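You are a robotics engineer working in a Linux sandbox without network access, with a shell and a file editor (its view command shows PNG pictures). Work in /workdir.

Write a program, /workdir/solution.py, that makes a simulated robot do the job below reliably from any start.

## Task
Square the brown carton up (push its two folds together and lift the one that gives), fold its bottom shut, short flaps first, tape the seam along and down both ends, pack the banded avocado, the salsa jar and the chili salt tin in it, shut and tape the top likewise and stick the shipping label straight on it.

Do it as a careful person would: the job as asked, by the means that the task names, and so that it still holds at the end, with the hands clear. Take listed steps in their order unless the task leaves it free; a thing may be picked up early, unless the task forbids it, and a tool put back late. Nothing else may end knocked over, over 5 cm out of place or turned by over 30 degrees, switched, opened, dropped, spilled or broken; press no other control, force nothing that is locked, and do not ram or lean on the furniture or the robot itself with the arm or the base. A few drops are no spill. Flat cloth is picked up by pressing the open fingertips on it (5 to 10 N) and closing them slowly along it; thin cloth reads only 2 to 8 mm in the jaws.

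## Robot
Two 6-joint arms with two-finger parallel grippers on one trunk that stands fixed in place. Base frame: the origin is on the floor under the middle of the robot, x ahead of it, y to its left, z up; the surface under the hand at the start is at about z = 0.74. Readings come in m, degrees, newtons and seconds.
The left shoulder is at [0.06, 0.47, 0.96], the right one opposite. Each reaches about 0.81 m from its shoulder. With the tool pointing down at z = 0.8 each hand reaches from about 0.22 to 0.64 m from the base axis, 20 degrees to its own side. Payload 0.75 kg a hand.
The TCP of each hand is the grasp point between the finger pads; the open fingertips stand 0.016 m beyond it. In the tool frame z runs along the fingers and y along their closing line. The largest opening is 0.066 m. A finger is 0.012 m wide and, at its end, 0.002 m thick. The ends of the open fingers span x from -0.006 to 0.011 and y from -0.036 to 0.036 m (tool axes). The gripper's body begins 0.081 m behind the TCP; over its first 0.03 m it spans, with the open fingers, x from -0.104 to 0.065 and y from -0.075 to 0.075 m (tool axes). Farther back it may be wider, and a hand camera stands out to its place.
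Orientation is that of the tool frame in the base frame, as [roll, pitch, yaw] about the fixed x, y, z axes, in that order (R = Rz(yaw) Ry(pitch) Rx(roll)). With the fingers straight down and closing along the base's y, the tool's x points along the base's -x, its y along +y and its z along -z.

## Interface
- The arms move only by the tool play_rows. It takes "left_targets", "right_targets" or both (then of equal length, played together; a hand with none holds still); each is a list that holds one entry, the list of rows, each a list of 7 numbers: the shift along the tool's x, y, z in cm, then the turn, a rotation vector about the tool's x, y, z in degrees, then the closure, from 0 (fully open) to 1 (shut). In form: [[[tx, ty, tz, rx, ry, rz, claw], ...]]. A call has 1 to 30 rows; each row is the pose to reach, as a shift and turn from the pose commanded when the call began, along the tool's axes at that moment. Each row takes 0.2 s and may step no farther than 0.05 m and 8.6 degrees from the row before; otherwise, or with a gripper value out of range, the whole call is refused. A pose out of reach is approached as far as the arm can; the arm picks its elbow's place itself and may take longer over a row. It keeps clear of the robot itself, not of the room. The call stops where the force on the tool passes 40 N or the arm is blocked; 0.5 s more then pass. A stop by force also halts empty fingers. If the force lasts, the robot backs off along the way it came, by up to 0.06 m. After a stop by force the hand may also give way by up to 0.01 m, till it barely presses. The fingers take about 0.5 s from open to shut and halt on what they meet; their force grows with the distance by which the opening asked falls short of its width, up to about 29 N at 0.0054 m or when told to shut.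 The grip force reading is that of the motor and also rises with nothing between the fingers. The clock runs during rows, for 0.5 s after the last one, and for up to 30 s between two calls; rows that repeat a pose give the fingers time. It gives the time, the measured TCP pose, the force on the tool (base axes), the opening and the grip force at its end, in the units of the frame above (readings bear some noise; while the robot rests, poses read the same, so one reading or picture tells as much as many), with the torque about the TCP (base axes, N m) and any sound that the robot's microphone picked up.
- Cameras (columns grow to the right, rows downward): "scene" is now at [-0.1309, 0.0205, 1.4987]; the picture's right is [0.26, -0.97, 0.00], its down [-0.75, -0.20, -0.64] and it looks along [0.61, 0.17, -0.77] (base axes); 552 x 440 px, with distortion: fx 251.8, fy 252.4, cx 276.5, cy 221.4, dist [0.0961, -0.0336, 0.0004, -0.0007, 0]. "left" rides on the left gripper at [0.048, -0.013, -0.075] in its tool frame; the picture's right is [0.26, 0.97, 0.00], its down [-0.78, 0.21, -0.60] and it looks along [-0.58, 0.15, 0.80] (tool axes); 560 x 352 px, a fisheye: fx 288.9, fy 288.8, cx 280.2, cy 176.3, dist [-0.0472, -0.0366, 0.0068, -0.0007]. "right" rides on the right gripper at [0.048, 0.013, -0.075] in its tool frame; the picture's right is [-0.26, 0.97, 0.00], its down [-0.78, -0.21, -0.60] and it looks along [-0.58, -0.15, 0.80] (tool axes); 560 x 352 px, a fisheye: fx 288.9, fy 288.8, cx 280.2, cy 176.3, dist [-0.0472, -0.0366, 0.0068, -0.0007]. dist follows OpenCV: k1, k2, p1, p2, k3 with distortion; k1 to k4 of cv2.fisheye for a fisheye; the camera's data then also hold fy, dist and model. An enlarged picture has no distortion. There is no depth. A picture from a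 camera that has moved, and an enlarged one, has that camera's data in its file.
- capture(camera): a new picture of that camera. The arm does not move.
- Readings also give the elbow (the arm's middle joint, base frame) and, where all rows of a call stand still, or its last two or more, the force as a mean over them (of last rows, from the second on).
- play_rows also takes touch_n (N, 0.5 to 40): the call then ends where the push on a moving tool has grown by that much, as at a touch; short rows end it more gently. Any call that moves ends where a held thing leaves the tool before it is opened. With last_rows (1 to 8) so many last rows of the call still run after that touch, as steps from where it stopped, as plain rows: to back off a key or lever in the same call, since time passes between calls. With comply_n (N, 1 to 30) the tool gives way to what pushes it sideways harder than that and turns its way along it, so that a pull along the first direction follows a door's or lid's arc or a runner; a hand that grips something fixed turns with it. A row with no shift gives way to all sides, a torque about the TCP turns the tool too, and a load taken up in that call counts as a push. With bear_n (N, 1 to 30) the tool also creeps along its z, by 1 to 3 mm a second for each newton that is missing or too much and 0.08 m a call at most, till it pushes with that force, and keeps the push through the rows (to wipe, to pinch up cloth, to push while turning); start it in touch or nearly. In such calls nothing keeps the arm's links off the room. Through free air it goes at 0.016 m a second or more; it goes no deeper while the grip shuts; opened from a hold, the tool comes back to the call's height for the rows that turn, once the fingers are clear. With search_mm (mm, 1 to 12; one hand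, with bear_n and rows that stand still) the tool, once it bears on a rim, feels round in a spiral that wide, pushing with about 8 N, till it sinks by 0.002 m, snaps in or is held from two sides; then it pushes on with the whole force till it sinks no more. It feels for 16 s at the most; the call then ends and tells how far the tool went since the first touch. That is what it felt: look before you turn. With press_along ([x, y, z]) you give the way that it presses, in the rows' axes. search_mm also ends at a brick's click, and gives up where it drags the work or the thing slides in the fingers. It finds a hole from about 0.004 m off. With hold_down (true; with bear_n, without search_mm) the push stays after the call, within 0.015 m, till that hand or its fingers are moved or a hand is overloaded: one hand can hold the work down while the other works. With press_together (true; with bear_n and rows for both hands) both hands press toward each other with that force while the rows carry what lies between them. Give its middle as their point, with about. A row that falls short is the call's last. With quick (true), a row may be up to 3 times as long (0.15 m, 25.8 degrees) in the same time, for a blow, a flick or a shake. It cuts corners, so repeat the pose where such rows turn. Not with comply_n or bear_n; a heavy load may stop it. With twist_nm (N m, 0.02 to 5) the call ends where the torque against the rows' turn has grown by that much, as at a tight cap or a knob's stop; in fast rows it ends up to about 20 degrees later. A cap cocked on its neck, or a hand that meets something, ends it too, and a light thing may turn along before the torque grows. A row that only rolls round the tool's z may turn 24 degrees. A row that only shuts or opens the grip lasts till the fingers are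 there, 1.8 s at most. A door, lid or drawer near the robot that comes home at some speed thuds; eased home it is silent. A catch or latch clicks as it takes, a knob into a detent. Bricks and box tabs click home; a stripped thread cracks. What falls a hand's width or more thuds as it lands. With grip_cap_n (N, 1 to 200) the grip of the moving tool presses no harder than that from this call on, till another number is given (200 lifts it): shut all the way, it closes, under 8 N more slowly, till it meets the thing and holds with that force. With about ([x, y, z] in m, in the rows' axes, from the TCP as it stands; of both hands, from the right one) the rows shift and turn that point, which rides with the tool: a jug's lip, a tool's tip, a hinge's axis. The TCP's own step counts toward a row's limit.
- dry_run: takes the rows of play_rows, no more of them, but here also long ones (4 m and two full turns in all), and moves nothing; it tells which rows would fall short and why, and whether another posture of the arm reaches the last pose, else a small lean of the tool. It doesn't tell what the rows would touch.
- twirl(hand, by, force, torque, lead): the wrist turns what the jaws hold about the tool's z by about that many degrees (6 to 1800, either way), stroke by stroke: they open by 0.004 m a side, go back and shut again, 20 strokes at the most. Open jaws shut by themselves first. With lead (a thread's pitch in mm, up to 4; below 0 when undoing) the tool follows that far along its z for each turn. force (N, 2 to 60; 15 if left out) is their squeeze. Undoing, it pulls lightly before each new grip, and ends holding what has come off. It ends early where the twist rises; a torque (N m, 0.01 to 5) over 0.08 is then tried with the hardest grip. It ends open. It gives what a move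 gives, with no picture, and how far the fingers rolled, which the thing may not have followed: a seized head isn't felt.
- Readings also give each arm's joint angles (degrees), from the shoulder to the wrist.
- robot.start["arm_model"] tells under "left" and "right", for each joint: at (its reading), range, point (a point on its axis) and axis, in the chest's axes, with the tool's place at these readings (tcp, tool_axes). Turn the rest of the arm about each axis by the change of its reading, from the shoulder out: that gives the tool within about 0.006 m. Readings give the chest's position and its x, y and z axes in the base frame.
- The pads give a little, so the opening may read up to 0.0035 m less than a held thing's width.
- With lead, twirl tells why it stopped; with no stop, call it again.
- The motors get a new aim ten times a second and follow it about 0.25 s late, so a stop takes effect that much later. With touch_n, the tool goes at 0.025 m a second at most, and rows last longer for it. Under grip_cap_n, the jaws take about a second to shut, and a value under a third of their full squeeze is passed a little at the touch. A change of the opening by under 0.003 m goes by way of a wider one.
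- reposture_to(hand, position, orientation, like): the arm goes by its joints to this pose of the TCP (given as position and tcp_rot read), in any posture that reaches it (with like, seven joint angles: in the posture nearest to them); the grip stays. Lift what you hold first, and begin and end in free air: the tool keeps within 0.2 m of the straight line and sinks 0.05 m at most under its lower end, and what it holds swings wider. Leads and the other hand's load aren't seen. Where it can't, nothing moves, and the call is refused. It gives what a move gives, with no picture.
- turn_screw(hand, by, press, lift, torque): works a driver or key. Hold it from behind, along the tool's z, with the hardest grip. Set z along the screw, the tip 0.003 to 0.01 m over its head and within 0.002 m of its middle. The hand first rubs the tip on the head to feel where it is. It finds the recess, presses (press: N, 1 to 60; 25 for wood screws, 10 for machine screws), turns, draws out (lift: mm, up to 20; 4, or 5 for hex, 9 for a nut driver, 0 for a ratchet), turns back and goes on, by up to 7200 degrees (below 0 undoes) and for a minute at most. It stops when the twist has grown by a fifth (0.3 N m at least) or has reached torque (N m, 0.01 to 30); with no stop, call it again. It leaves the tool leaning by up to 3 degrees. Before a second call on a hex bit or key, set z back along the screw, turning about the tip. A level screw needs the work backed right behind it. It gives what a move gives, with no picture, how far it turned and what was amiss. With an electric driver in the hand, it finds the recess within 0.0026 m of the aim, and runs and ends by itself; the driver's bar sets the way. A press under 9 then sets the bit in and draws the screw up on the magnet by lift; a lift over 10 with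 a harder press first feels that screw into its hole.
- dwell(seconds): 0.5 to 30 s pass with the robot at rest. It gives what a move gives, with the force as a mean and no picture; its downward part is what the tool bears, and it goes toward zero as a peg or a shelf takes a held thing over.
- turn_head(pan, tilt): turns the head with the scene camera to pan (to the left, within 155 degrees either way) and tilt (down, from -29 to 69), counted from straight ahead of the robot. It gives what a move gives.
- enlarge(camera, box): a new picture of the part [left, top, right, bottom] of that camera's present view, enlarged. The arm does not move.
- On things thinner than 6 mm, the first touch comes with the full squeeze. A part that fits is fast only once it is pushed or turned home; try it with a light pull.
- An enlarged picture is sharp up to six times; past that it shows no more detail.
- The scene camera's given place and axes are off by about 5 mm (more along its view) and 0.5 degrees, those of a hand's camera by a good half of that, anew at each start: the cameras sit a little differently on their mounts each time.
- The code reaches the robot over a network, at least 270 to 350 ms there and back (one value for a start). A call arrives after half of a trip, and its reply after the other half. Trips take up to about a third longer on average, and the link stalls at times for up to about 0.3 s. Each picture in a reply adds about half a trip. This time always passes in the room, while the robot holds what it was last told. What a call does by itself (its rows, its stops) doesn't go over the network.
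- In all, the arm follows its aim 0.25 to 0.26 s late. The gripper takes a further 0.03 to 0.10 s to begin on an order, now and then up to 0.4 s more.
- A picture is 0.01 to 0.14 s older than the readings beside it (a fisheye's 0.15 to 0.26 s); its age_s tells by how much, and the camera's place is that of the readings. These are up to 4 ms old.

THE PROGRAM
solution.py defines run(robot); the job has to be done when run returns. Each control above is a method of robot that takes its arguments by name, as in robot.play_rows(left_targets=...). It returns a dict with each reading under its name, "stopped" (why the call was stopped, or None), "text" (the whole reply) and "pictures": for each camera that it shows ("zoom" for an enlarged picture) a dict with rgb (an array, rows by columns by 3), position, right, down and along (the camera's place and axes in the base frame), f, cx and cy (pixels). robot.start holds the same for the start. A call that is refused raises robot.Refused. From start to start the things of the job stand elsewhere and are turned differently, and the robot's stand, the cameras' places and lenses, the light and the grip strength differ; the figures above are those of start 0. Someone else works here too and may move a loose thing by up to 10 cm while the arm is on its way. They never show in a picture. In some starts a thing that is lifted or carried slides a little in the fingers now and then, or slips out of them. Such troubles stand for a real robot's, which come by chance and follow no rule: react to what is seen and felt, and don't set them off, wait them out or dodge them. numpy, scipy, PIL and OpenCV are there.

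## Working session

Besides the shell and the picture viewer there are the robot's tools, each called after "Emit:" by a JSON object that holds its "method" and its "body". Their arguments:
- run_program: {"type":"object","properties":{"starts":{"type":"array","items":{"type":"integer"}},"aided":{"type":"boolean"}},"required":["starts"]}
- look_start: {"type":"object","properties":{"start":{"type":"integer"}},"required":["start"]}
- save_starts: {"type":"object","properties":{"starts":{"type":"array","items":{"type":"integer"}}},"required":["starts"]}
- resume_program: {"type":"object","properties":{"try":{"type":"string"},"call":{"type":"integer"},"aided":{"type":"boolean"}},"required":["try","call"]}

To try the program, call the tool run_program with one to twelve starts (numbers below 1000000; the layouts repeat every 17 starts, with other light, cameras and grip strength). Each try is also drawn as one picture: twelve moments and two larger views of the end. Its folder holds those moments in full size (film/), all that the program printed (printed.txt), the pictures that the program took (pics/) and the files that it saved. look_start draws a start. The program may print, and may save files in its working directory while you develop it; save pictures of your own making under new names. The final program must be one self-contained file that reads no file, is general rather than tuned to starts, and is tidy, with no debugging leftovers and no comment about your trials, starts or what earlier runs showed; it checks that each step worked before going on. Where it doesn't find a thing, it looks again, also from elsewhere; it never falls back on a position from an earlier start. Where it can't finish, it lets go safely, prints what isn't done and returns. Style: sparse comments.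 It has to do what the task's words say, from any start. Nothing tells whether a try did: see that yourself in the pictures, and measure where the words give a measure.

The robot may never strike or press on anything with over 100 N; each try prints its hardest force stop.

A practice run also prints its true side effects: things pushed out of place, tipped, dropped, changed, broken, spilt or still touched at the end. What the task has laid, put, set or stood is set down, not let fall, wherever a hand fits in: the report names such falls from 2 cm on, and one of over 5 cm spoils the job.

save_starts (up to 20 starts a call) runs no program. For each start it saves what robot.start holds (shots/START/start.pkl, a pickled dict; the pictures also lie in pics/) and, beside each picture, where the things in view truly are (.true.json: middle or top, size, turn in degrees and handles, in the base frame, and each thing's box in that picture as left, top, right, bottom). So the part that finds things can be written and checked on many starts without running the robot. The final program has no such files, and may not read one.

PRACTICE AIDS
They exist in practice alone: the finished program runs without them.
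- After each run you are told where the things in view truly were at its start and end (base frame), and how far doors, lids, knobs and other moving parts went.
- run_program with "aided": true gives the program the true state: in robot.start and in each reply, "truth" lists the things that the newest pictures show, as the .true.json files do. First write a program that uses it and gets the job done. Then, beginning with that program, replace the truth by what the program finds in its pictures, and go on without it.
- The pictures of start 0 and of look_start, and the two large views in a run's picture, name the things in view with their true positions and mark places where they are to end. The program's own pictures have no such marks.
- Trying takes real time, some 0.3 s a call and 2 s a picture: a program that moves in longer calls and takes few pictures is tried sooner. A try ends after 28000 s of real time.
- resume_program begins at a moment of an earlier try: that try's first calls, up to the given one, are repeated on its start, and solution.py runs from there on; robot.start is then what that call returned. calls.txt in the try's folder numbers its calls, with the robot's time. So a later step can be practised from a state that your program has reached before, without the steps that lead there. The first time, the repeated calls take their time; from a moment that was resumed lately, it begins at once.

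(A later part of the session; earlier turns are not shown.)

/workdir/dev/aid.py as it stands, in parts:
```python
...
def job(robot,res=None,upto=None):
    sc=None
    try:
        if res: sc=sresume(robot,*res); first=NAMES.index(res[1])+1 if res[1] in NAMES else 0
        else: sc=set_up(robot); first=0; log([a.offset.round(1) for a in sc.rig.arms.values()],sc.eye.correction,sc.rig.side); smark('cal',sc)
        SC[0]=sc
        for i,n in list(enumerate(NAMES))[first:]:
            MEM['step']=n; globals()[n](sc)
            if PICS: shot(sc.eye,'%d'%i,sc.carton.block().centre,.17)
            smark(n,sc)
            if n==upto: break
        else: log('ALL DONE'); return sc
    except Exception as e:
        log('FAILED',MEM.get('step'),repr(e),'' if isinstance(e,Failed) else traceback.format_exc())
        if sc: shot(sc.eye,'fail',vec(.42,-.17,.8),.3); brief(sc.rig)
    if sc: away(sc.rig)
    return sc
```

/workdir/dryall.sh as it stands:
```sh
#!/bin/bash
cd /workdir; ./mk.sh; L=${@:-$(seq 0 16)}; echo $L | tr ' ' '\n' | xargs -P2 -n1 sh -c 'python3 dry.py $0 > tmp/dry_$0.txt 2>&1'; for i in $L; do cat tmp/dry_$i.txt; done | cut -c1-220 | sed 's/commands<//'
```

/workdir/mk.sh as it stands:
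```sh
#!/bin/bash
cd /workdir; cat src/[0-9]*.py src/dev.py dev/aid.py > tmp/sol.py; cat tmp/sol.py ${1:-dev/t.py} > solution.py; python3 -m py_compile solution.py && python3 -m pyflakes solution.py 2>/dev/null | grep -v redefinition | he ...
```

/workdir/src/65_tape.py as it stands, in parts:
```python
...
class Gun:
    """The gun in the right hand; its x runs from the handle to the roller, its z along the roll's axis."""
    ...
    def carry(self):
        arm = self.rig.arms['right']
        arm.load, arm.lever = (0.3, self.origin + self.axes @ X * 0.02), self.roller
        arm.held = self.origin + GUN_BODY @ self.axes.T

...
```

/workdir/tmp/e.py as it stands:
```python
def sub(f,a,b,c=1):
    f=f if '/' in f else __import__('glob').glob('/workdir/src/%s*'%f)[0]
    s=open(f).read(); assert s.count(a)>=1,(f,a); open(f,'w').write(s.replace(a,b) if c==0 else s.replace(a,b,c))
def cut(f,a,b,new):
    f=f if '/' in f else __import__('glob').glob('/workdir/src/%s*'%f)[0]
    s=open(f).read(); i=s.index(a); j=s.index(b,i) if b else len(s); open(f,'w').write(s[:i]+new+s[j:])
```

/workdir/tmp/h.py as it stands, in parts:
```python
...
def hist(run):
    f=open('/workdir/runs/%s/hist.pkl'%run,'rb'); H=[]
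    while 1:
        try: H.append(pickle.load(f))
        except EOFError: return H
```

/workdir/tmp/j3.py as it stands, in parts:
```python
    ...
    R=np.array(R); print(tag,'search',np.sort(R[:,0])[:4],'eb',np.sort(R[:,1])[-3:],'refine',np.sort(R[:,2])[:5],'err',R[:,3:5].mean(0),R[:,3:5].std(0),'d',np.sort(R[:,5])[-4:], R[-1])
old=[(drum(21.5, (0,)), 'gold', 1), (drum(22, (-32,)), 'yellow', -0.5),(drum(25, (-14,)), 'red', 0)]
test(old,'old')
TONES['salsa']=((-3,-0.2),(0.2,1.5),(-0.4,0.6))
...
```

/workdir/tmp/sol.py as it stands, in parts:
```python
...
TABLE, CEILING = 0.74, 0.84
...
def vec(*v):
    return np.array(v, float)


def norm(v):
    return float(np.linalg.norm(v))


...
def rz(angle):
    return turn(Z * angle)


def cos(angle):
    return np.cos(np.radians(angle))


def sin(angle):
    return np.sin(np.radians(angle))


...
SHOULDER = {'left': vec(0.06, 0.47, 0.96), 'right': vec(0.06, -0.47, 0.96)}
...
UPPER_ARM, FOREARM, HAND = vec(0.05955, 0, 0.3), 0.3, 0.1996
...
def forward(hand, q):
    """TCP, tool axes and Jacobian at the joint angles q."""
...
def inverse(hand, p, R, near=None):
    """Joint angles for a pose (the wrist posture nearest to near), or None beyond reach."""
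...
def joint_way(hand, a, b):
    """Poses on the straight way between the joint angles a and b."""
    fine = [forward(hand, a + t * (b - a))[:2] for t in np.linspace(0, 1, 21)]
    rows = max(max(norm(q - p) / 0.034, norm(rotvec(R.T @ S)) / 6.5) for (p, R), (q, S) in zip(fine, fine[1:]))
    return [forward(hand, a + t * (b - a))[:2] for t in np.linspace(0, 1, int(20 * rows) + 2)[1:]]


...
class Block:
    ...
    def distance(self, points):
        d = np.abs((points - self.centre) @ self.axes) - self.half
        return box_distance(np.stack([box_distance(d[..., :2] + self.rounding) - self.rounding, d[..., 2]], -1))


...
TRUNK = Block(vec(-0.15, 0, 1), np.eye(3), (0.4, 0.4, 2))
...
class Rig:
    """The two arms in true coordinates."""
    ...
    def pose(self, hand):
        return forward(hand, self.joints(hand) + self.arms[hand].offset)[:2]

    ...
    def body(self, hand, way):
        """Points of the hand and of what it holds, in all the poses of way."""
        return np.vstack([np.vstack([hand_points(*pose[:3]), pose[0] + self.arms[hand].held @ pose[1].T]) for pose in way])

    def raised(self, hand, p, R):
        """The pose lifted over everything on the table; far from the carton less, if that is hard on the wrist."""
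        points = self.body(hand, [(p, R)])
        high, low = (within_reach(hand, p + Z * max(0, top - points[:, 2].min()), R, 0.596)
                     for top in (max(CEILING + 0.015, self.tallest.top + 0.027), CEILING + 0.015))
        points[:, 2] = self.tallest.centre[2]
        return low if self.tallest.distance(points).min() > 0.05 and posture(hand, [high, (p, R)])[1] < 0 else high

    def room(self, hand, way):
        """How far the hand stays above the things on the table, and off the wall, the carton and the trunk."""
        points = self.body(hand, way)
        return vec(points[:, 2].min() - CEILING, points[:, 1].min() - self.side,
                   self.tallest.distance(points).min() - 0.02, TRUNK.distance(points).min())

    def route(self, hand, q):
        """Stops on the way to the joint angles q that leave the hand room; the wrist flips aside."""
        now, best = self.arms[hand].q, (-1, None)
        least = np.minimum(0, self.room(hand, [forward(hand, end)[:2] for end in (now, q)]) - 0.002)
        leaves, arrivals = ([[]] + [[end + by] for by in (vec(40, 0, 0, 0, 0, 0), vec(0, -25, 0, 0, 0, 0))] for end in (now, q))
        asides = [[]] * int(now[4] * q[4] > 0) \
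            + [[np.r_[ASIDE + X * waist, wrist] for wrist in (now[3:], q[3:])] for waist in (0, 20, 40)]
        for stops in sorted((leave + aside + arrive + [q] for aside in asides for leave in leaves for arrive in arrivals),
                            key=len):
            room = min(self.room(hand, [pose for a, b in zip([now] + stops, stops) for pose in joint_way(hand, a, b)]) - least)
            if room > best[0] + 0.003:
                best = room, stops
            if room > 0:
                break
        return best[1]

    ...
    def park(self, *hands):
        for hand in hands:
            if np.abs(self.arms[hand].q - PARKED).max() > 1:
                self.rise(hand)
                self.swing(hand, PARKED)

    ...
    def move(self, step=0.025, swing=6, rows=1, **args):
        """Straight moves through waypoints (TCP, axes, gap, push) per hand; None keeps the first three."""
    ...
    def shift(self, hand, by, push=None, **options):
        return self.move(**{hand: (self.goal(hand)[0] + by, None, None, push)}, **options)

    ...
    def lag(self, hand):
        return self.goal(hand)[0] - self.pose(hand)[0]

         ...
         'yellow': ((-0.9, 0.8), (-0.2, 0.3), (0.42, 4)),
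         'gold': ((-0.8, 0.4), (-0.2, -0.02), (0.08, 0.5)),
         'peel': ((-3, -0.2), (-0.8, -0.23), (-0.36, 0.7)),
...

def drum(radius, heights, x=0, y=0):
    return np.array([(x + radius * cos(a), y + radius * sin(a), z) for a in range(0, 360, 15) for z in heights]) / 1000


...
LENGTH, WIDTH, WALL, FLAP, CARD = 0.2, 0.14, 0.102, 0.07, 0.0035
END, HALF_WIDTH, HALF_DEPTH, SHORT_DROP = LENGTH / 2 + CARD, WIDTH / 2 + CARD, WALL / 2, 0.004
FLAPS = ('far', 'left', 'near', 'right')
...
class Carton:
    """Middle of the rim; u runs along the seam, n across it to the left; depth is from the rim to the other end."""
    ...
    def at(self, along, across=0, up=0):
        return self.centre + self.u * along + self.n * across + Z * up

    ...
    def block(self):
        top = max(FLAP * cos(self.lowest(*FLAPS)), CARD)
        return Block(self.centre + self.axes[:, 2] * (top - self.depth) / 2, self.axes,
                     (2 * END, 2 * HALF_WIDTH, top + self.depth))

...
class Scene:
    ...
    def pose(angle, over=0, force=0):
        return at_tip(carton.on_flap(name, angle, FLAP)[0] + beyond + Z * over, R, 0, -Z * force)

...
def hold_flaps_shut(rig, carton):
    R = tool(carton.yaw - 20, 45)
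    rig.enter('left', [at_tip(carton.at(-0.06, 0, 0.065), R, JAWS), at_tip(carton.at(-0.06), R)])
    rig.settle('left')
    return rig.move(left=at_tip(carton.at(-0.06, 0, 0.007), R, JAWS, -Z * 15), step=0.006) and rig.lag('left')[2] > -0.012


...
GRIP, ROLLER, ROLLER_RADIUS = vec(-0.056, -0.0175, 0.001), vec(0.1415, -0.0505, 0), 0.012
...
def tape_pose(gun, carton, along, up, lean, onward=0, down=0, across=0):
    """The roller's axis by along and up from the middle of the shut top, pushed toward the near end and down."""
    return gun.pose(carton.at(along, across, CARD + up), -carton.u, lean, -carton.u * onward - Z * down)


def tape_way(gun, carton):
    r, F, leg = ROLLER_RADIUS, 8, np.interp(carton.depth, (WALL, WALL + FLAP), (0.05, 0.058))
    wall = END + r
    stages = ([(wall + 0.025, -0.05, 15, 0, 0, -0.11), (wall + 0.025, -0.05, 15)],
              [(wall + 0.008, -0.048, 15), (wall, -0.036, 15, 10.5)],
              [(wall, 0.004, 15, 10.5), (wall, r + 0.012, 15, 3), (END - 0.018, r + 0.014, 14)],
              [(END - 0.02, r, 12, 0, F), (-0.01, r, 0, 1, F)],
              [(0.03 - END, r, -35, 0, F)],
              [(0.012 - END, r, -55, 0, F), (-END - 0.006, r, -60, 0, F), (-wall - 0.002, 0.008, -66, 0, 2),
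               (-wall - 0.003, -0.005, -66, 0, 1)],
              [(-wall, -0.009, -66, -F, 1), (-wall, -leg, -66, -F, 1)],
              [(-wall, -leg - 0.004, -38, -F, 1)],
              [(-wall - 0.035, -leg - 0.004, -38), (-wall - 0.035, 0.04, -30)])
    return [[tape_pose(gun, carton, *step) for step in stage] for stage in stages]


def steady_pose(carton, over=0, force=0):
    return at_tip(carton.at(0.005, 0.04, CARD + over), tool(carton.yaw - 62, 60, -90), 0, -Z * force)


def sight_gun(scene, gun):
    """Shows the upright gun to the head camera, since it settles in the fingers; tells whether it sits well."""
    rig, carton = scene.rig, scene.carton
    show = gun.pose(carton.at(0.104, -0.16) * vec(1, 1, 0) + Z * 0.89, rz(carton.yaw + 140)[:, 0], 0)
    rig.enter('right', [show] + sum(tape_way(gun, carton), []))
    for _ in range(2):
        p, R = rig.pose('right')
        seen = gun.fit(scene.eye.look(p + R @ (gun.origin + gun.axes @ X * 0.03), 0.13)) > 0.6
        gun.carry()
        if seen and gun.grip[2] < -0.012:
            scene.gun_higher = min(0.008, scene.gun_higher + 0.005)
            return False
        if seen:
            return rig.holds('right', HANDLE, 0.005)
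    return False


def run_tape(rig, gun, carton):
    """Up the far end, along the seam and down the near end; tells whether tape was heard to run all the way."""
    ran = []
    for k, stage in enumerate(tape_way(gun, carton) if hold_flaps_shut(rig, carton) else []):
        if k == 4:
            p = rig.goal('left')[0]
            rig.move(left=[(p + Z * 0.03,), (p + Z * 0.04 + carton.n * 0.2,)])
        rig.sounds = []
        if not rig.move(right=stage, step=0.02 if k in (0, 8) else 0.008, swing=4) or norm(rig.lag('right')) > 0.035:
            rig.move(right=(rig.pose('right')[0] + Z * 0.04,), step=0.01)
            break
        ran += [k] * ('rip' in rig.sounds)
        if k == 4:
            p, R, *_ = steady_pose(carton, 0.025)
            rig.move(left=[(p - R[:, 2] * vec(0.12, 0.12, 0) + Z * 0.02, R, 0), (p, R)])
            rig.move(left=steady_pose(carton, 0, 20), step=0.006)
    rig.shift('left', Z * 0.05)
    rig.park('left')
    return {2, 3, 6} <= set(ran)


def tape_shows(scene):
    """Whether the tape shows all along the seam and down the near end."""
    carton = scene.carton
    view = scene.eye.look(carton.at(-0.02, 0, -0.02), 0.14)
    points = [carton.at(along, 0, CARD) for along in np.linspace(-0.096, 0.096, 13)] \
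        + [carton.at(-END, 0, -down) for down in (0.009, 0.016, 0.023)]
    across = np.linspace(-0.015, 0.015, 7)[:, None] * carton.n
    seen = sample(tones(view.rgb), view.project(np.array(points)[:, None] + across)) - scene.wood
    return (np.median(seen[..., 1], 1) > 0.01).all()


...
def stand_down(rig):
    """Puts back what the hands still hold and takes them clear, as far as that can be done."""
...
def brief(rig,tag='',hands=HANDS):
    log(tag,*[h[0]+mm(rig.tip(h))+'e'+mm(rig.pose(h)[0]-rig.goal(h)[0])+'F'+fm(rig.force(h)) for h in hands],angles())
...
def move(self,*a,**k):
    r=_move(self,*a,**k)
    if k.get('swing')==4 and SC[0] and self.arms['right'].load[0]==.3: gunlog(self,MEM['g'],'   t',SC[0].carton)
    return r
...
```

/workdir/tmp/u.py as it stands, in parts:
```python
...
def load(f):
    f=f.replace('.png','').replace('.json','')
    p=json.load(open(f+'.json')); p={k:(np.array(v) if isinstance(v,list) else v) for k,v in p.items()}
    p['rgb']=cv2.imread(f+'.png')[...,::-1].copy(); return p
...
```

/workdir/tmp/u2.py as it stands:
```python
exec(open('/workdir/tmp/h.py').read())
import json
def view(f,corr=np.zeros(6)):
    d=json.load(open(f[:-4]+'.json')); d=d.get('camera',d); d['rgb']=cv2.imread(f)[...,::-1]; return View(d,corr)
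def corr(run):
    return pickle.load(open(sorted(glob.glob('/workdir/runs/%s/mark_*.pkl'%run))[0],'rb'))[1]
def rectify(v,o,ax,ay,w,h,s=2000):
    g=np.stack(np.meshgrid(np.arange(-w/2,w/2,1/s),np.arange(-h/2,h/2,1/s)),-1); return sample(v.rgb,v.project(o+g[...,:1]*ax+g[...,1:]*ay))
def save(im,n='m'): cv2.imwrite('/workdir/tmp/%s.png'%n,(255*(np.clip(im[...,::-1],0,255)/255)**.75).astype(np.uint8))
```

View /workdir/tmp/m.png

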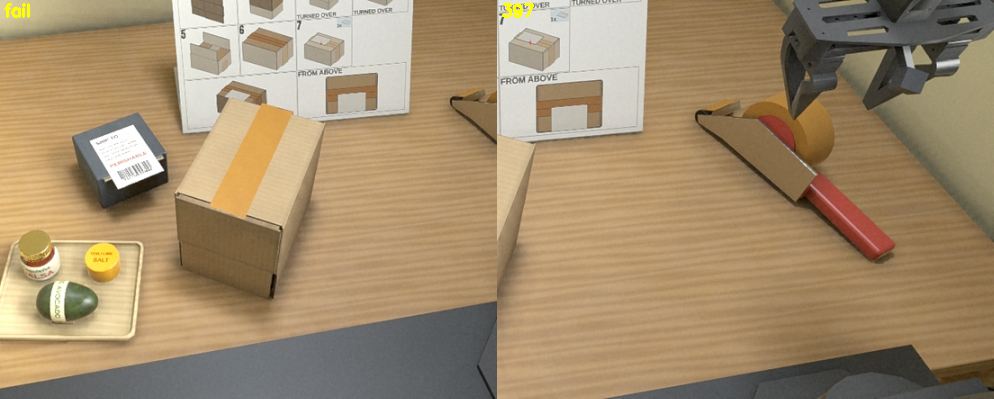

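```bash
cd /workdir; cat > tmp/ed.py <<'E'
exec(open('tmp/e.py').read())
sub('40',"'gold': ((-0.8, 0.4), (-0.2, -0.02), (0.08, 0.5)),","'gold': ((-0.9, 0.7), (-0.26, -0.02), (-0.05, 0.5)),\n         'salsa': ((-3, -0.2), (0.2, 1.5), (-0.4, 0.6)),")
sub('40',"""[(drum(21.5, (0,)), 'gold', 1), (drum(22, (-32,)), 'yellow', -0.5),
                                          (drum(25, (-14,)), 'red', 0)], 1),""",
"""[(drum(21.5, (0,)), 'gold', 0.8), (drum(22, (-32,)), 'yellow', -0.5),
                                          (drum(24, (-19, -24), arc=range(150, 221, 10)), 'salsa', 0.4),
                                          (drum(25, (-14,)), 'salsa', 0)], 1),""")
sub('40',"""def drum(radius, heights, x=0, y=0):
    return np.array([(x + radius * cos(a), y + radius * sin(a), z) for a in range(0, 360, 15) for z in heights]) / 1000""",
"""def drum(radius, heights, x=0, y=0, arc=range(0, 360, 15)):
    return np.array([(x + radius * cos(a), y + radius * sin(a), z) for a in arc for z in heights]) / 1000""")
cut('10','    def room(self','    def route(','''    def room(self, hand, way):
        """Margins of the hand to the things on the table, the wall, the carton and the trunk, and of the wrist to the waist's axis."""
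        points = self.body(hand, way)
        wrist = min(norm((p - R[:, 2] * HAND - SHOULDER[hand])[:2]) for p, R in way)
        return vec(points[:, 2].min() - CEILING, points[:, 1].min() - self.side,
                   self.tallest.distance(points).min() - 0.02, TRUNK.distance(points).min(), 3 * (wrist - 0.06))

''')
cut('65','def tape_way(','def steady_pose','''def tape_way(gun, carton, lower=0):
    """The stages of the stroke; lower sets the roller on the near end farther below the edge."""
    r, F, leg = ROLLER_RADIUS, 8, np.interp(carton.depth, (WALL, WALL + FLAP), (0.05, 0.058))
    wall = END + r
    stages = {'approach': [(wall + 0.025, -0.05, 15, 0, 0, -0.11), (wall + 0.025, -0.05, 15)],
              'set on': [(wall + 0.008, -0.048, 15), (wall, -0.036, 15, 10.5)],
              'far end': [(wall, 0.004, 15, 10.5), (wall, r + 0.012, 15, 3), (END - 0.018, r + 0.014, 14)],
              'far half': [(END - 0.02, r, 12, 0, F), (-0.01, r, 0, 1, F)],
              'near half': [(0.03 - END, r, -35, 0, F)],
              'edge': [(0.012 - END, r, -55, 0, F), (-END - 0.006, r, -60, 0, F), (-wall - 0.003, 0.008, -66, 0, 2),
                       (-wall - 0.006 - lower / 2, -0.007 - lower, -66, 0, 1)],
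              'near end': [(-wall, -0.011 - lower, -66, -F, 1), (-wall, -leg, -66, -F, 1)],
              'cut': [(-wall, -leg - 0.004, -38, -F, 1)],
              'leave': [(-wall - 0.035, -leg - 0.004, -38), (-wall - 0.035, 0.04, -30)]}
    return {name: [tape_pose(gun, carton, *step) for step in steps] for name, steps in stages.items()}


''')
sub('65',"[show] + sum(tape_way(gun, carton), [])","sum(tape_way(gun, carton).values(), [show])")
cut('65','def run_tape(','def tape_shows','''def roll_tape(rig, gun, carton, stage, step=0.008):
    """Runs a stage of the stroke and tells whether the hand kept up; at the near end the roller may climb back on top."""
    free = rig.move(right=tape_way(gun, carton)[stage], step=step, swing=4)
    for lower in (0.005, 0.01) if stage == 'near end' else ():
        if free and rig.lag('right')[2] < -0.009:
            again = tape_way(gun, carton, lower)
            free = all(rig.move(right=way, step=step, swing=4) for way in (again['edge'][2:], again[stage]))
    return free and norm(rig.lag('right')) < 0.035


def run_tape(rig, gun, carton):
    """Up the far end, along the seam and down the near end; tells whether tape was heard to run all the way."""
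    silent = {'far end', 'far half', 'near end'}
    for stage in tape_way(gun, carton) if hold_flaps_shut(rig, carton) else ():
        if stage == 'near half':
            p = rig.goal('left')[0]
            rig.move(left=[(p + Z * 0.03,), (p + Z * 0.04 + carton.n * 0.2,)])
        if stage == 'edge':
            p, R, *_ = steady_pose(carton, 0.025)
            rig.move(left=[(p - R[:, 2] * vec(0.12, 0.12, 0) + Z * 0.02, R, 0), (p, R)])
            rig.move(left=steady_pose(carton, 0, 20), step=0.006)
        rig.sounds = []
        if not roll_tape(rig, gun, carton, stage, 0.02 if stage in ('approach', 'leave') else 0.008):
            rig.move(right=(rig.pose('right')[0] + Z * 0.04,), step=0.01)
            break
        if 'rip' in rig.sounds:
            silent.discard(stage)
    rig.shift('left', Z * 0.05)
    rig.park('left')
    return not silent


''')
E
python3 tmp/ed.py; ./mk.sh; python3 - <<'E'
exec(open('/workdir/tmp/data.py').read())
# TCP lag z at the end of the near-end stage in all runs
import re
for d in sorted(glob.glob('/workdir/runs/08[012]_start*')):
    H=hist(d.split('/')[-1]); out=[]
    for name,args,r,A,n in H:
        q,aim,drag,trim,push,off,goal=A['right']
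        if name=='play_rows' and 'right_targets' in args and abs(norm(push[:2])-8)<.01 and abs(push[2]+1)<.01:
            j=np.delete(np.array(r['right_joint angles'],float),2); p=forward('right',j+off)[0]; out.append(int(round(1000*(goal[0]-p)[2])))
    print(d[-2:],out,end='; ')
E
```

```text
34 [2, -1, 1, -1]; 35 [2, -2, 2, 0]; 37 [1, -2, 2, 0]; 39 []; 43 [2, 0, 3, 2]; 45 [-9, -18, 0, -3, 2, 1]; 46 [2, 0, 2, 0]; 47 [1, -2, 3, 0]; 48 [2, 0, 3, 1, 3, 0, 4, 0]; 49 [8, 1, 3, 2]; 50 [5, 1, 2, 3, 1, -2, 2, 2]; 56 [0, -4, 3, -2]; 57 [3, -1, 2, 1]; 58 [2, -1, 2, 0]; 60 [2, -4, 2, 0]; 61 [-18, -40, -18, -40, -18, -39, -18, -41]; 62 [-16, -39, -1, -2, 4, 2]; 65 []; 67 [1, 0, 1, 0]; 73 [1, -4]; 
```

```bash
cd /workdir; sed -i "s/rig.lag('right')\[2\] < -0.009:/rig.lag('right')[2] < -0.005:/" src/65_tape.py; cat > tmp/g2.py <<'E'
exec(open('/workdir/tmp/data.py').read())
class R0: start=pickle.load(open('/workdir/shots/0/start.pkl','rb'))
rig=Rig(R0()); gun=Gun(rig); gun.carry(); rig.side=-.675
k=Carton(vec(.364,-.162,.912),-40.6,WALL+FLAP); k.flaps=dict(zip(FLAPS,(86,49,86,48))); rig.tallest=k.block()
show = gun.pose(k.at(.104, -0.16) * vec(1, 1, 0) + Z * 0.89, rz(k.yaw + 140)[:, 0], 0)
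hi=rig.raised('right',*show[:2]); q=inverse('right',*hi); now=vec(-38,-22,136,58,38,100); rig.arms['right'].q=now
stops=rig.route('right',q); print(np.round(stops))
print(rig.room('right',[pose for a, b in zip([now] + stops, stops) for pose in joint_way('right', a, b)]), rig.room('right',joint_way('right',now,q)))
E
./mk.sh; python3 tmp/g2.py; ./dryall.sh 10 14 3 5 | grep -v "other 8\|other 1[012]\|leaflet"
```

```text
[[-38. -47. 136.  58.  38. 100.]
 [ 23. -33. 102.  -9.  72.  13.]]
[0.1411 0.0062 0.019  0.2234 0.1835] [ 0.1131  0.0069 -0.0157  0.2234  0.3295]
10 | calls | 352 | 20s |   plan 10 (350,-270,750) -0.03 |   plan 10 (350,-270,750) -0.03
     fold_top left other 9 press_short_flaps<fold_first_long_flap<fold_flaps<fold_top
14 | calls | 440 | 55s |   plan -20 False 0 |   plan -20 False 0 |   plan turn (410,-40,750) 7 |   plan turn (410,-40,750) -36 |   plan turn (410,-40,750) -80 |   plan 10 (400,-40,750) 0 |   plan 10 (400,-40,750) 0
3 | calls | 377 | 21s |   plan 10 (390,-70,750) -0.03 |   plan 10 (390,-70,750) -0.03
5 | calls | 386 | 53s |   plan 4 (380,-250,750) -0.03 |   plan 4 (380,-250,750) -0.03 |   plan turn (380,-260,750) -80 |   plan 11 (380,-260,750) -0.03
     fold_top left other 9 press_short_flaps<fold_first_long_flap<fold_flaps<fold_top
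```

```bash
cd /workdir; python3 - <<'E'
exec(open('tmp/e.py').read())
sub('dev/aid.py',"brief(sc.rig)\n    if sc: away","brief(sc.rig); stand_down(sc.rig)\n    if sc: away")
E
echo 'def run(robot): job(robot)' > dev/t.py; ./mk.sh; cp -r src tmp/src_bak_083
```

```text
(no output)
```

Emit:
{"method": "run_program", "body": {"starts": [78,82,90,79,88,85,86,87,89,76,81,84], "aided": true}}

```text
start 78: the program ran to its end; ended at 1103 s after 490 calls; force stops 1, the hardest at 40 N; side effects: none; picture: runs/083_start78/film.png
truly, at the start (base frame, m): brown carton middle [0.379, -0.23, 0.742], turned -97.0 degrees; banded avocado middle [0.312, 0.104, 0.772], turned -101.0 degrees; brown carton inside top [0.334, -0.224, 0.813], turned -97.0 degrees; salsa jar middle [0.391, 0.142, 0.778], turned -101.0 degrees; chili salt tin middle [0.374, 0.053, 0.761], turned -101.0 degrees; shipping label middle [0.53, 0.0, 0.815], turned -71.0 degrees; goods tray middle [0.349, 0.104, 0.746], turned -101.0 degrees; label feeder middle [0.555, 0.009, 0.777], turned -71.0 degrees; brown carton left bottom flap middle [0.301, -0.19, 0.748], turned to 0.0 degrees (shut 90.0, open 0.0); brown carton left wall middle [0.382, -0.2, 0.748], turned to 2.0 degrees (shut 90.0, open 0.0); brown carton front bottom flap middle [0.293, -0.219, 0.742], turned to 0.0 degrees (shut 90.0, open 0.0); brown carton left top flap middle [0.464, -0.211, 0.748], turned to 0.0 degrees (shut 90.0, open 0.0); brown carton back wall middle [0.361, -0.369, 0.751], turned to 178.0 degrees (shut 90.0, open 0.0); brown carton front top flap middle [0.464, -0.241, 0.742], turned to 0.0 degrees (shut 90.0, open 0.0); brown carton back bottom flap middle [0.275, -0.358, 0.751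], turned to 0.0 degrees (shut 90.0, open 0.0); brown carton back top flap middle [0.446, -0.38, 0.751], turned to 0.0 degrees (shut 90.0, open 0.0)
truly, at the end (base frame, m): brown carton middle [0.421, -0.113, 0.792], turned -35.0 degrees; banded avocado middle [0.365, -0.191, 0.771], turned 68.0 degrees; brown carton inside top [0.38, -0.172, 0.748], turned -35.0 degrees; salsa jar middle [0.418, -0.162, 0.779], turned -110.0 degrees; chili salt tin middle [0.373, -0.124, 0.763], turned -122.0 degrees; shipping label middle [0.53, 0.0, 0.815], turned -71.0 degrees; brown carton back top flap middle [0.357, -0.209, 0.865], turned to 51.9 degrees (shut 90.0, open 0.0); brown carton back wall middle [0.341, -0.232, 0.792], turned to 90.8 degrees (shut 90.0, open 0.0); linen caddy middle [0.487, 0.52, 0.764], turned -90.0 degrees; brown carton right top flap middle [0.435, -0.211, 0.841], turned to 87.4 degrees (shut 90.0, open 0.0); brown carton front top flap middle [0.405, -0.137, 0.865], turned to 52.7 degrees (shut 90.0, open 0.0); caddy knob middle [0.345, 0.737, 0.761], turned -90.0 degrees; brown carton right wall middle [0.465, -0.231, 0.792], turned to 89.2 degrees (shut 90.0, open 0.0); brown carton left top flap middle [0.327, -0.135, 0.841], turned to 87.5 degrees (shut 90.0, open 0.0); brown carton back bottom flap middle [0.361, -0.203, 0.742], turned to 90.0 degrees (shut 90.0, open 0.0)
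truly, parts that move: brown carton left bottom flap turns from 90 (shut) to 0 (open) degrees: 0 at the start, 0 to 119.8 on the way, 89.7 at the end; brown carton left wall turns from 90 (shut) to 0 (open) degrees: 2 at the start, 2 to 133.2 on the way, 89.2 at the end; brown carton front bottom flap turns from 90 (shut) to 0 (open) degrees: 0 at the start, -1.5 to 90.3 on the way, 90 at the end; brown carton left top flap turns from 90 (shut) to 0 (open) degrees: 0 at the start, 0 to 122.5 on the way, 87.5 at the end; brown carton back wall turns from 90 (shut) to 0 (open) degrees: 178 at the start, 46.8 to 178 on the way, 90.8 at the end; brown carton front top flap turns from 90 (shut) to 0 (open) degrees: 0 at the start, -12.7 to 90.3 on the way, 52.7 at the end; brown carton back bottom flap turns from 90 (shut) to 0 (open) degrees: 0 at the start, -12.8 to 90.3 on the way, 90 at the end; brown carton back top flap turns from 90 (shut) to 0 (open) degrees: 0 at the start, -0.3 to 90.3 on the way, 51.9 at the end

start 82: the program ran to its end; ended at 1637 s after 722 calls; force stops 0; side effects: none; picture: runs/083_start82/film.png
truly, at the start (base frame, m): banded avocado middle [0.347, 0.306, 0.772], turned -95.0 degrees; brown carton inside top [0.434, -0.096, 0.813], turned 51.0 degrees; salsa jar middle [0.421, 0.352, 0.778], turned -95.0 degrees; chili salt tin middle [0.413, 0.262, 0.761], turned -95.0 degrees; shipping label middle [0.561, 0.207, 0.815], turned -98.0 degrees; brown carton left top flap middle [0.316, -0.04, 0.748], turned to 0.0 degrees (shut 90.0, open 0.0); brown carton left wall middle [0.38, -0.091, 0.748], turned to 2.0 degrees (shut 90.0, open 0.0); goods tray middle [0.383, 0.31, 0.746], turned -95.0 degrees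; brown carton front top flap middle [0.331, -0.014, 0.742], turned to 0.0 degrees (shut 90.0, open 0.0); brown carton left bottom flap middle [0.444, -0.143, 0.748], turned to 0.0 degrees (shut 90.0, open 0.0); brown carton back top flap middle [0.419, 0.095, 0.751], turned to 0.0 degrees (shut 90.0, open 0.0); brown carton front bottom flap middle [0.466, -0.122, 0.742], turned to 0.0 degrees (shut 90.0, open 0.0); brown carton back wall middle [0.486, 0.041, 0.751], turned to 178.0 degrees (shut 90.0, open 0.0); label feeder middle [0.587, 0.203, 0.777], turned -98.0 degrees; brown carton back bottom flap middle [0.554, -0.013, 0.751], turned to 0.0 degrees (shut 90.0, open 0.0); red tape gun middle [0.443, -0.361, 0.769], turned 18.0 degrees
truly, at the end (base frame, m): brown carton middle [0.423, -0.101, 0.792], turned -36.0 degrees; banded avocado middle [0.364, -0.175, 0.771], turned 71.0 degrees; brown carton inside top [0.38, -0.159, 0.748], turned -36.0 degrees; salsa jar middle [0.417, -0.149, 0.779], turned -66.0 degrees; chili salt tin middle [0.384, -0.11, 0.763], turned -20.0 degrees; shipping label middle [0.399, -0.144, 0.845], turned -125.0 degrees; brown carton back top flap middle [0.361, -0.189, 0.843], turned to 89.8 degrees (shut 90.0, open 0.0); red tape gun middle [0.448, -0.359, 0.769], turned 19.0 degrees; goods tray middle [0.383, 0.31, 0.746], turned -95.0 degrees; brown carton back wall middle [0.34, -0.218, 0.792], turned to 90.9 degrees (shut 90.0, open 0.0); brown carton right top flap middle [0.434, -0.199, 0.839], turned to 90.0 degrees (shut 90.0, open 0.0); brown carton right wall middle [0.463, -0.219, 0.792], turned to 89.1 degrees (shut 90.0, open 0.0); brown carton left top flap middle [0.328, -0.12, 0.839], turned to 90.0 degrees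 (shut 90.0, open 0.0); brown carton front top flap middle [0.402, -0.129, 0.843], turned to 90.3 degrees (shut 90.0, open 0.0); brown carton back bottom flap middle [0.361, -0.189, 0.742], turned to 90.0 degrees (shut 90.0, open 0.0)
truly, parts that move: brown carton left top flap turns from 90 (shut) to 0 (open) degrees: 0 at the start, 0 to 120.7 on the way, 90 at the end; brown carton left wall turns from 90 (shut) to 0 (open) degrees: 2 at the start, 2 to 133 on the way, 89.1 at the end; brown carton front top flap turns from 90 (shut) to 0 (open) degrees: 0 at the start, -13.6 to 90.4 on the way, 90.3 at the end; brown carton left bottom flap turns from 90 (shut) to 0 (open) degrees: 0 at the start, 0 to 120.8 on the way, 89.7 at the end; brown carton back top flap turns from 90 (shut) to 0 (open) degrees: 0 at the start, -1.3 to 90.3 on the way, 89.8 at the end; brown carton front bottom flap turns from 90 (shut) to 0 (open) degrees: 0 at the start, -4.8 to 90.3 on the way, 90 at the end; brown carton back wall turns from 90 (shut) to 0 (open) degrees: 178 at the start, 47 to 178 on the way, 90.9 at the end; brown carton back bottom flap turns from 90 (shut) to 0 (open) degrees: 0 at the start, -12.2 to 90.3 on the way, 90 at the end

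start 90: the program ran to its end; ended at 1416 s after 602 calls; force stops 0; side effects: none; picture: runs/083_start90/film.png
truly, at the start (base frame, m): banded avocado middle [0.369, 0.06, 0.772], turned -103.0 degrees; brown carton inside top [0.45, -0.194, 0.813], turned -104.0 degrees; salsa jar middle [0.449, 0.095, 0.778], turned -103.0 degrees; chili salt tin middle [0.429, 0.008, 0.761], turned -103.0 degrees; shipping label middle [0.584, 0.075, 0.815], turned -103.0 degrees; caddy knob middle [0.445, 0.737, 0.761], turned -90.0 degrees; divider stand middle [0.579, 0.737, 0.753], turned -90.0 degrees; caddy divider middle [0.619, 0.737, 0.784], turned -90.0 degrees; brown carton back bottom flap middle [0.377, -0.32, 0.751], turned to 0.0 degrees (shut 90.0, open 0.0); brown carton front bottom flap middle [0.41, -0.184, 0.742], turned to 0.0 degrees (shut 90.0, open 0.0); brown carton left bottom flap middle [0.42, -0.155, 0.748], turned to 0.0 degrees (shut 90.0, open 0.0); linen caddy middle [0.587, 0.52, 0.764], turned -90.0 degrees; brown carton back wall middle [0.46, -0.34, 0.751], turned to 178.0 degrees (shut 90.0, open 0.0); brown carton left wall middle [0.501, -0.175, 0.748], turned to 2.0 degrees (shut 90.0, open 0.0); tea towel middle [0.575, 0.909, 0.759], its own corners [[0.657, 1.014, 0.741], [0.638, 0.923, 0.745], [0.645, 0.804, 0.744], [0.475, 0.784, 0.742]], 27% lying open; brown carton left top flap middle [0.581, -0.194, 0.748], turned to 0.0 degrees (shut 90.0, open 0.0)
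truly, at the end (base frame, m): brown carton middle [0.425, -0.113, 0.792], turned -34.0 degrees; shipping label middle [0.405, -0.158, 0.845], turned -123.0 degrees; brown carton back top flap middle [0.365, -0.203, 0.843], turned to 89.8 degrees (shut 90.0, open 0.0); brown carton back wall middle [0.345, -0.233, 0.792], turned to 90.6 degrees (shut 90.0, open 0.0); brown carton right top flap middle [0.439, -0.211, 0.839], turned to 90.0 degrees (shut 90.0, open 0.0); red tape gun middle [0.502, -0.588, 0.769], turned 15.0 degrees; brown carton right wall middle [0.469, -0.231, 0.792], turned to 89.4 degrees (shut 90.0, open 0.0); brown carton left top flap middle [0.33, -0.136, 0.839], turned to 90.0 degrees (shut 90.0, open 0.0); brown carton front top flap middle [0.405, -0.143, 0.843], turned to 90.3 degrees (shut 90.0, open 0.0); brown carton back bottom flap middle [0.365, -0.203, 0.742], turned to 90.0 degrees (shut 90.0, open 0.0); caddy knob middle [0.445, 0.737, 0.761], turned -90.0 degrees; linen caddy middle [0.587, 0.52, 0.764], turned -90.0 degrees
truly, parts that move: brown carton back bottom flap turns from 90 (shut) to 0 (open) degrees: 0 at the start, -12.5 to 90.3 on the way, 90 at the end; brown carton front bottom flap turns from 90 (shut) to 0 (open) degrees: 0 at the start, -1.5 to 90.3 on the way, 90 at the end; brown carton left bottom flap turns from 90 (shut) to 0 (open) degrees: 0 at the start, 0 to 123.3 on the way, 89.7 at the end; brown carton back wall turns from 90 (shut) to 0 (open) degrees: 178 at the start, 48.3 to 178 on the way, 90.6 at the end; brown carton left wall turns from 90 (shut) to 0 (open) degrees: 2 at the start, 2 to 131.7 on the way, 89.4 at the end; brown carton left top flap turns from 90 (shut) to 0 (open) degrees: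 0 at the start, 0 to 122.8 on the way, 90 at the end; brown carton back top flap turns from 90 (shut) to 0 (open) degrees: 0 at the start, -1.5 to 90.3 on the way, 89.8 at the end; brown carton front top flap turns from 90 (shut) to 0 (open) degrees: 0 at the start, -15 to 90.3 on the way, 90.3 at the end

start 79: the program ran to its end; ended at 1345 s after 588 calls; force stops 0; side effects: none; picture: runs/083_start79/film.png
truly, at the start (base frame, m): brown carton middle [0.363, -0.066, 0.742], turned -108.0 degrees; banded avocado middle [0.284, 0.246, 0.772], turned -88.0 degrees; brown carton inside top [0.321, -0.052, 0.813], turned -108.0 degrees; salsa jar middle [0.351, 0.301, 0.778], turned -88.0 degrees; chili salt tin middle [0.355, 0.211, 0.761], turned -88.0 degrees; shipping label middle [0.526, 0.154, 0.815], turned -79.0 degrees; brown carton left wall middle [0.372, -0.037, 0.748], turned to 2.0 degrees (shut 90.0, open 0.0); brown carton left bottom flap middle [0.294, -0.012, 0.748], turned to 0.0 degrees (shut 90.0, open 0.0); brown carton front bottom flap middle [0.281, -0.04, 0.742], turned to 0.0 degrees (shut 90.0, open 0.0); brown carton left top flap middle [0.451, -0.062, 0.748], turned to 0.0 degrees (shut 90.0, open 0.0); brown carton back wall middle [0.321, -0.199, 0.751], turned to 178.0 degrees (shut 90.0, open 0.0); brown carton front top flap middle [0.446, -0.092, 0.742], turned to 0.0 degrees (shut 90.0, open 0.0); brown carton back bottom flap middle [0.239, -0.173, 0.751], turned to 0.0 degrees (shut 90.0, open 0.0); brown carton back top flap middle [0.403, -0.225, 0.751], turned to 0.0 degrees (shut 90.0, open 0.0); goods tray middle [0.319, 0.255, 0.746], turned -88.0 degrees; label feeder middle [0.551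, 0.159, 0.777], turned -79.0 degrees
truly, at the end (base frame, m): brown carton middle [0.448, -0.11, 0.792], turned -35.0 degrees; banded avocado middle [0.397, -0.192, 0.771], turned 70.0 degrees; brown carton inside top [0.407, -0.169, 0.748], turned -35.0 degrees; salsa jar middle [0.453, -0.16, 0.78], turned -77.0 degrees; chili salt tin middle [0.399, -0.118, 0.763], turned -9.0 degrees; shipping label middle [0.426, -0.152, 0.846], turned -125.0 degrees; red tape gun middle [0.402, -0.393, 0.769], turned 25.0 degrees; brown carton back top flap middle [0.387, -0.199, 0.843], turned to 89.8 degrees (shut 90.0, open 0.0); brown carton back wall middle [0.366, -0.228, 0.792], turned to 90.5 degrees (shut 90.0, open 0.0); brown carton right top flap middle [0.461, -0.207, 0.839], turned to 90.0 degrees (shut 90.0, open 0.0); goods tray middle [0.319, 0.255, 0.746], turned -88.0 degrees; brown carton left top flap middle [0.353, -0.131, 0.839], turned to 90.0 degrees (shut 90.0, open 0.0); brown carton right wall middle [0.491, -0.227, 0.792], turned to 89.5 degrees (shut 90.0, open 0.0); brown carton front top flap middle [0.427, -0.139, 0.843], turned to 90.3 degrees (shut 90.0, open 0.0); linen caddy middle [0.487, 0.67, 0.764], turned -90.0 degrees; brown carton back bottom flap middle [0.387, -0.199, 0.742], turned to 90.0 degrees (shut 90.0, open 0.0)
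truly, parts that move: brown carton left wall turns from 90 (shut) to 0 (open) degrees: 2 at the start, 2 to 134.7 on the way, 89.5 at the end; brown carton left bottom flap turns from 90 (shut) to 0 (open) degrees: 0 at the start, 0 to 119.2 on the way, 89.7 at the end; brown carton front bottom flap turns from 90 (shut) to 0 (open) degrees: 0 at the start, -4.2 to 90.3 on the way, 90 at the end; brown carton left top flap turns from 90 (shut) to 0 (open) degrees: 0 at the start, 0 to 122.2 on the way, 90 at the end; brown carton back wall turns from 90 (shut) to 0 (open) degrees: 178 at the start, 45.3 to 178 on the way, 90.5 at the end; brown carton front top flap turns from 90 (shut) to 0 (open) degrees: 0 at the start, -12.2 to 90.3 on the way, 90.3 at the end; brown carton back bottom flap turns from 90 (shut) to 0 (open) degrees: 0 at the start, -12.4 to 90.3 on the way, 90 at the end; brown carton back top flap turns from 90 (shut) to 0 (open) degrees: 0 at the start, 0 to 90.3 on the way, 89.8 at the end

start 88: the program ran to its end; ended at 1548 s after 636 calls; force stops 0; side effects: none; picture: runs/083_start88/film.png
truly, at the start (base frame, m): brown carton middle [0.421, -0.008, 0.742], turned -86.0 degrees; banded avocado middle [0.43, 0.184, 0.772], turned -7.0 degrees; brown carton inside top [0.376, -0.012, 0.813], turned -86.0 degrees; salsa jar middle [0.386, 0.259, 0.778], turned -7.0 degrees; chili salt tin middle [0.475, 0.249, 0.761], turned -7.0 degrees; shipping label middle [0.614, 0.235, 0.815], turned -94.0 degrees; brown carton left bottom flap middle [0.336, 0.016, 0.748], turned to 0.0 degrees (shut 90.0, open 0.0); brown carton front bottom flap middle [0.335, -0.015, 0.742], turned to 0.0 degrees (shut 90.0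, open 0.0); brown carton left wall middle [0.419, 0.022, 0.748], turned to 2.0 degrees (shut 90.0, open 0.0); brown carton back bottom flap middle [0.345, -0.154, 0.751], turned to 0.0 degrees (shut 90.0, open 0.0); brown carton back wall middle [0.431, -0.148, 0.751], turned to 178.0 degrees (shut 90.0, open 0.0); brown carton left top flap middle [0.501, 0.028, 0.748], turned to 0.0 degrees (shut 90.0, open 0.0); brown carton front top flap middle [0.507, -0.002, 0.742], turned to 0.0 degrees (shut 90.0, open 0.0); brown carton back top flap middle [0.517, -0.141, 0.751], turned to 0.0 degrees (shut 90.0, open 0.0); goods tray middle [0.427, 0.22, 0.746], turned -7.0 degrees; label feeder middle [0.64, 0.233, 0.777], turned -94.0 degrees
truly, at the end (base frame, m): brown carton middle [0.418, -0.107, 0.792], turned -38.0 degrees; banded avocado middle [0.361, -0.188, 0.771], turned -96.0 degrees; brown carton inside top [0.374, -0.164, 0.748], turned -38.0 degrees; salsa jar middle [0.424, -0.157, 0.78], turned 39.0 degrees; chili salt tin middle [0.371, -0.111, 0.763], turned 56.0 degrees; shipping label middle [0.398, -0.151, 0.845], turned -128.0 degrees; brown carton back top flap middle [0.353, -0.194, 0.843], turned to 89.8 degrees (shut 90.0, open 0.0); brown carton back wall middle [0.331, -0.222, 0.792], turned to 90.9 degrees (shut 90.0, open 0.0); brown carton right top flap middle [0.427, -0.206, 0.839], turned to 90.0 degrees (shut 90.0, open 0.0); red tape gun middle [0.487, -0.366, 0.769], turned 18.0 degrees; brown carton right wall middle [0.455, -0.227, 0.792], turned to 89.1 degrees (shut 90.0, open 0.0); brown carton front top flap middle [0.396, -0.135, 0.843], turned to 90.3 degrees (shut 90.0, open 0.0); brown carton left top flap middle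 [0.323, -0.123, 0.839], turned to 90.0 degrees (shut 90.0, open 0.0); goods tray middle [0.427, 0.22, 0.746], turned -7.0 degrees; brown carton back bottom flap middle [0.353, -0.194, 0.742], turned to 90.0 degrees (shut 90.0, open 0.0)
truly, parts that move: brown carton left bottom flap turns from 90 (shut) to 0 (open) degrees: 0 at the start, 0 to 120.9 on the way, 89.7 at the end; brown carton front bottom flap turns from 90 (shut) to 0 (open) degrees: 0 at the start, -3.3 to 90.3 on the way, 90 at the end; brown carton left wall turns from 90 (shut) to 0 (open) degrees: 2 at the start, 2 to 132.8 on the way, 89.1 at the end; brown carton back bottom flap turns from 90 (shut) to 0 (open) degrees: 0 at the start, -13.3 to 90.3 on the way, 90 at the end; brown carton back wall turns from 90 (shut) to 0 (open) degrees: 178 at the start, 47.2 to 178 on the way, 90.9 at the end; brown carton left top flap turns from 90 (shut) to 0 (open) degrees: 0 at the start, 0 to 110.7 on the way, 90 at the end; brown carton front top flap turns from 90 (shut) to 0 (open) degrees: 0 at the start, -11.5 to 90.4 on the way, 90.3 at the end; brown carton back top flap turns from 90 (shut) to 0 (open) degrees: 0 at the start, -6.9 to 90.3 on the way, 89.8 at the end

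start 85: the program ran to its end; ended at 1631 s after 663 calls; force stops 0; side effects: none; picture: runs/083_start85/film.png
truly, at the start (base frame, m): brown carton middle [0.363, -0.065, 0.742], turned -89.0 degrees; banded avocado middle [0.316, 0.183, 0.772], turned -86.0 degrees; brown carton inside top [0.318, -0.066, 0.813], turned -89.0 degrees; salsa jar middle [0.383, 0.24, 0.778], turned -86.0 degrees; chili salt tin middle [0.388, 0.15, 0.761], turned -86.0 degrees; shipping label middle [0.534, 0.18, 0.815], turned -113.0 degrees; brown carton left wall middle [0.362, -0.035, 0.748], turned to 2.0 degrees (shut 90.0, open 0.0); label feeder middle [0.558, 0.17, 0.777], turned -113.0 degrees; brown carton left bottom flap middle [0.279, -0.037, 0.748], turned to 0.0 degrees (shut 90.0, open 0.0); brown carton front bottom flap middle [0.276, -0.067, 0.742], turned to 0.0 degrees (shut 90.0, open 0.0); brown carton left top flap middle [0.444, -0.033, 0.748], turned to 0.0 degrees (shut 90.0, open 0.0); goods tray middle [0.352, 0.193, 0.746], turned -86.0 degrees; brown carton front top flap middle [0.449, -0.063, 0.742], turned to 0.0 degrees (shut 90.0, open 0.0); brown carton back wall middle [0.366, -0.205, 0.751], turned to 178.0 degrees (shut 90.0, open 0.0); brown carton back bottom flap middle [0.279, -0.207, 0.751], turned to 0.0 degrees (shut 90.0, open 0.0); brown carton back top flap middle [0.452, -0.203, 0.751], turned to 0.0 degrees (shut 90.0, open 0.0)
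truly, at the end (base frame, m): brown carton middle [0.431, -0.113, 0.792], turned -31.0 degrees; banded avocado middle [0.38, -0.19, 0.771], turned 77.0 degrees; salsa jar middle [0.44, -0.165, 0.78], turned -48.0 degrees; chili salt tin middle [0.386, -0.125, 0.763], turned -10.0 degrees; shipping label middle [0.418, -0.159, 0.845], turned -121.0 degrees; brown carton back top flap middle [0.376, -0.206, 0.843], turned to 89.8 degrees (shut 90.0, open 0.0); brown carton back wall middle [0.357, -0.236, 0.792], turned to 90.4 degrees (shut 90.0, open 0.0); red tape gun middle [0.479, -0.444, 0.769], turned -10.0 degrees; brown carton right top flap middle [0.451, -0.209, 0.839], turned to 90.0 degrees (shut 90.0, open 0.0); brown carton left top flap middle [0.338, -0.14, 0.839], turned to 90.0 degrees (shut 90.0, open 0.0); brown carton right wall middle [0.481, -0.228, 0.792], turned to 89.6 degrees (shut 90.0, open 0.0); brown carton front top flap middle [0.413, -0.144, 0.843], turned to 90.4 degrees (shut 90.0, open 0.0); goods tray middle [0.352, 0.193, 0.746], turned -86.0 degrees; brown carton left wall middle [0.307, -0.122, 0.792], turned to 89.6 degrees (shut 90.0, open 0.0)
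truly, parts that move: brown carton left wall turns from 90 (shut) to 0 (open) degrees: 2 at the start, 2 to 134.1 on the way, 89.6 at the end; brown carton left bottom flap turns from 90 (shut) to 0 (open) degrees: 0 at the start, 0 to 123.3 on the way, 89.7 at the end; brown carton front bottom flap turns from 90 (shut) to 0 (open) degrees: 0 at the start, -1.7 to 90.3 on the way, 90 at the end; brown carton left top flap turns from 90 (shut) to 0 (open) degrees: 0 at the start, 0 to 122.7 on the way, 90 at the end; brown carton front top flap turns from 90 (shut) to 0 (open) degrees: 0 at the start, -15 to 90.4 on the way, 90.4 at the end; brown carton back wall turns from 90 (shut) to 0 (open) degrees: 178 at the start, 45.9 to 178 on the way, 90.4 at the end; brown carton back bottom flap turns from 90 (shut) to 0 (open) degrees: 0 at the start, -12.7 to 90.3 on the way, 90 at the end; brown carton back top flap turns from 90 (shut) to 0 (open) degrees: 0 at the start, -2.9 to 90.3 on the way, 89.8 at the end

start 86: the program ran to its end; ended at 1334 s after 567 calls; force stops 0; side effects: none; picture: runs/083_start86/film.png
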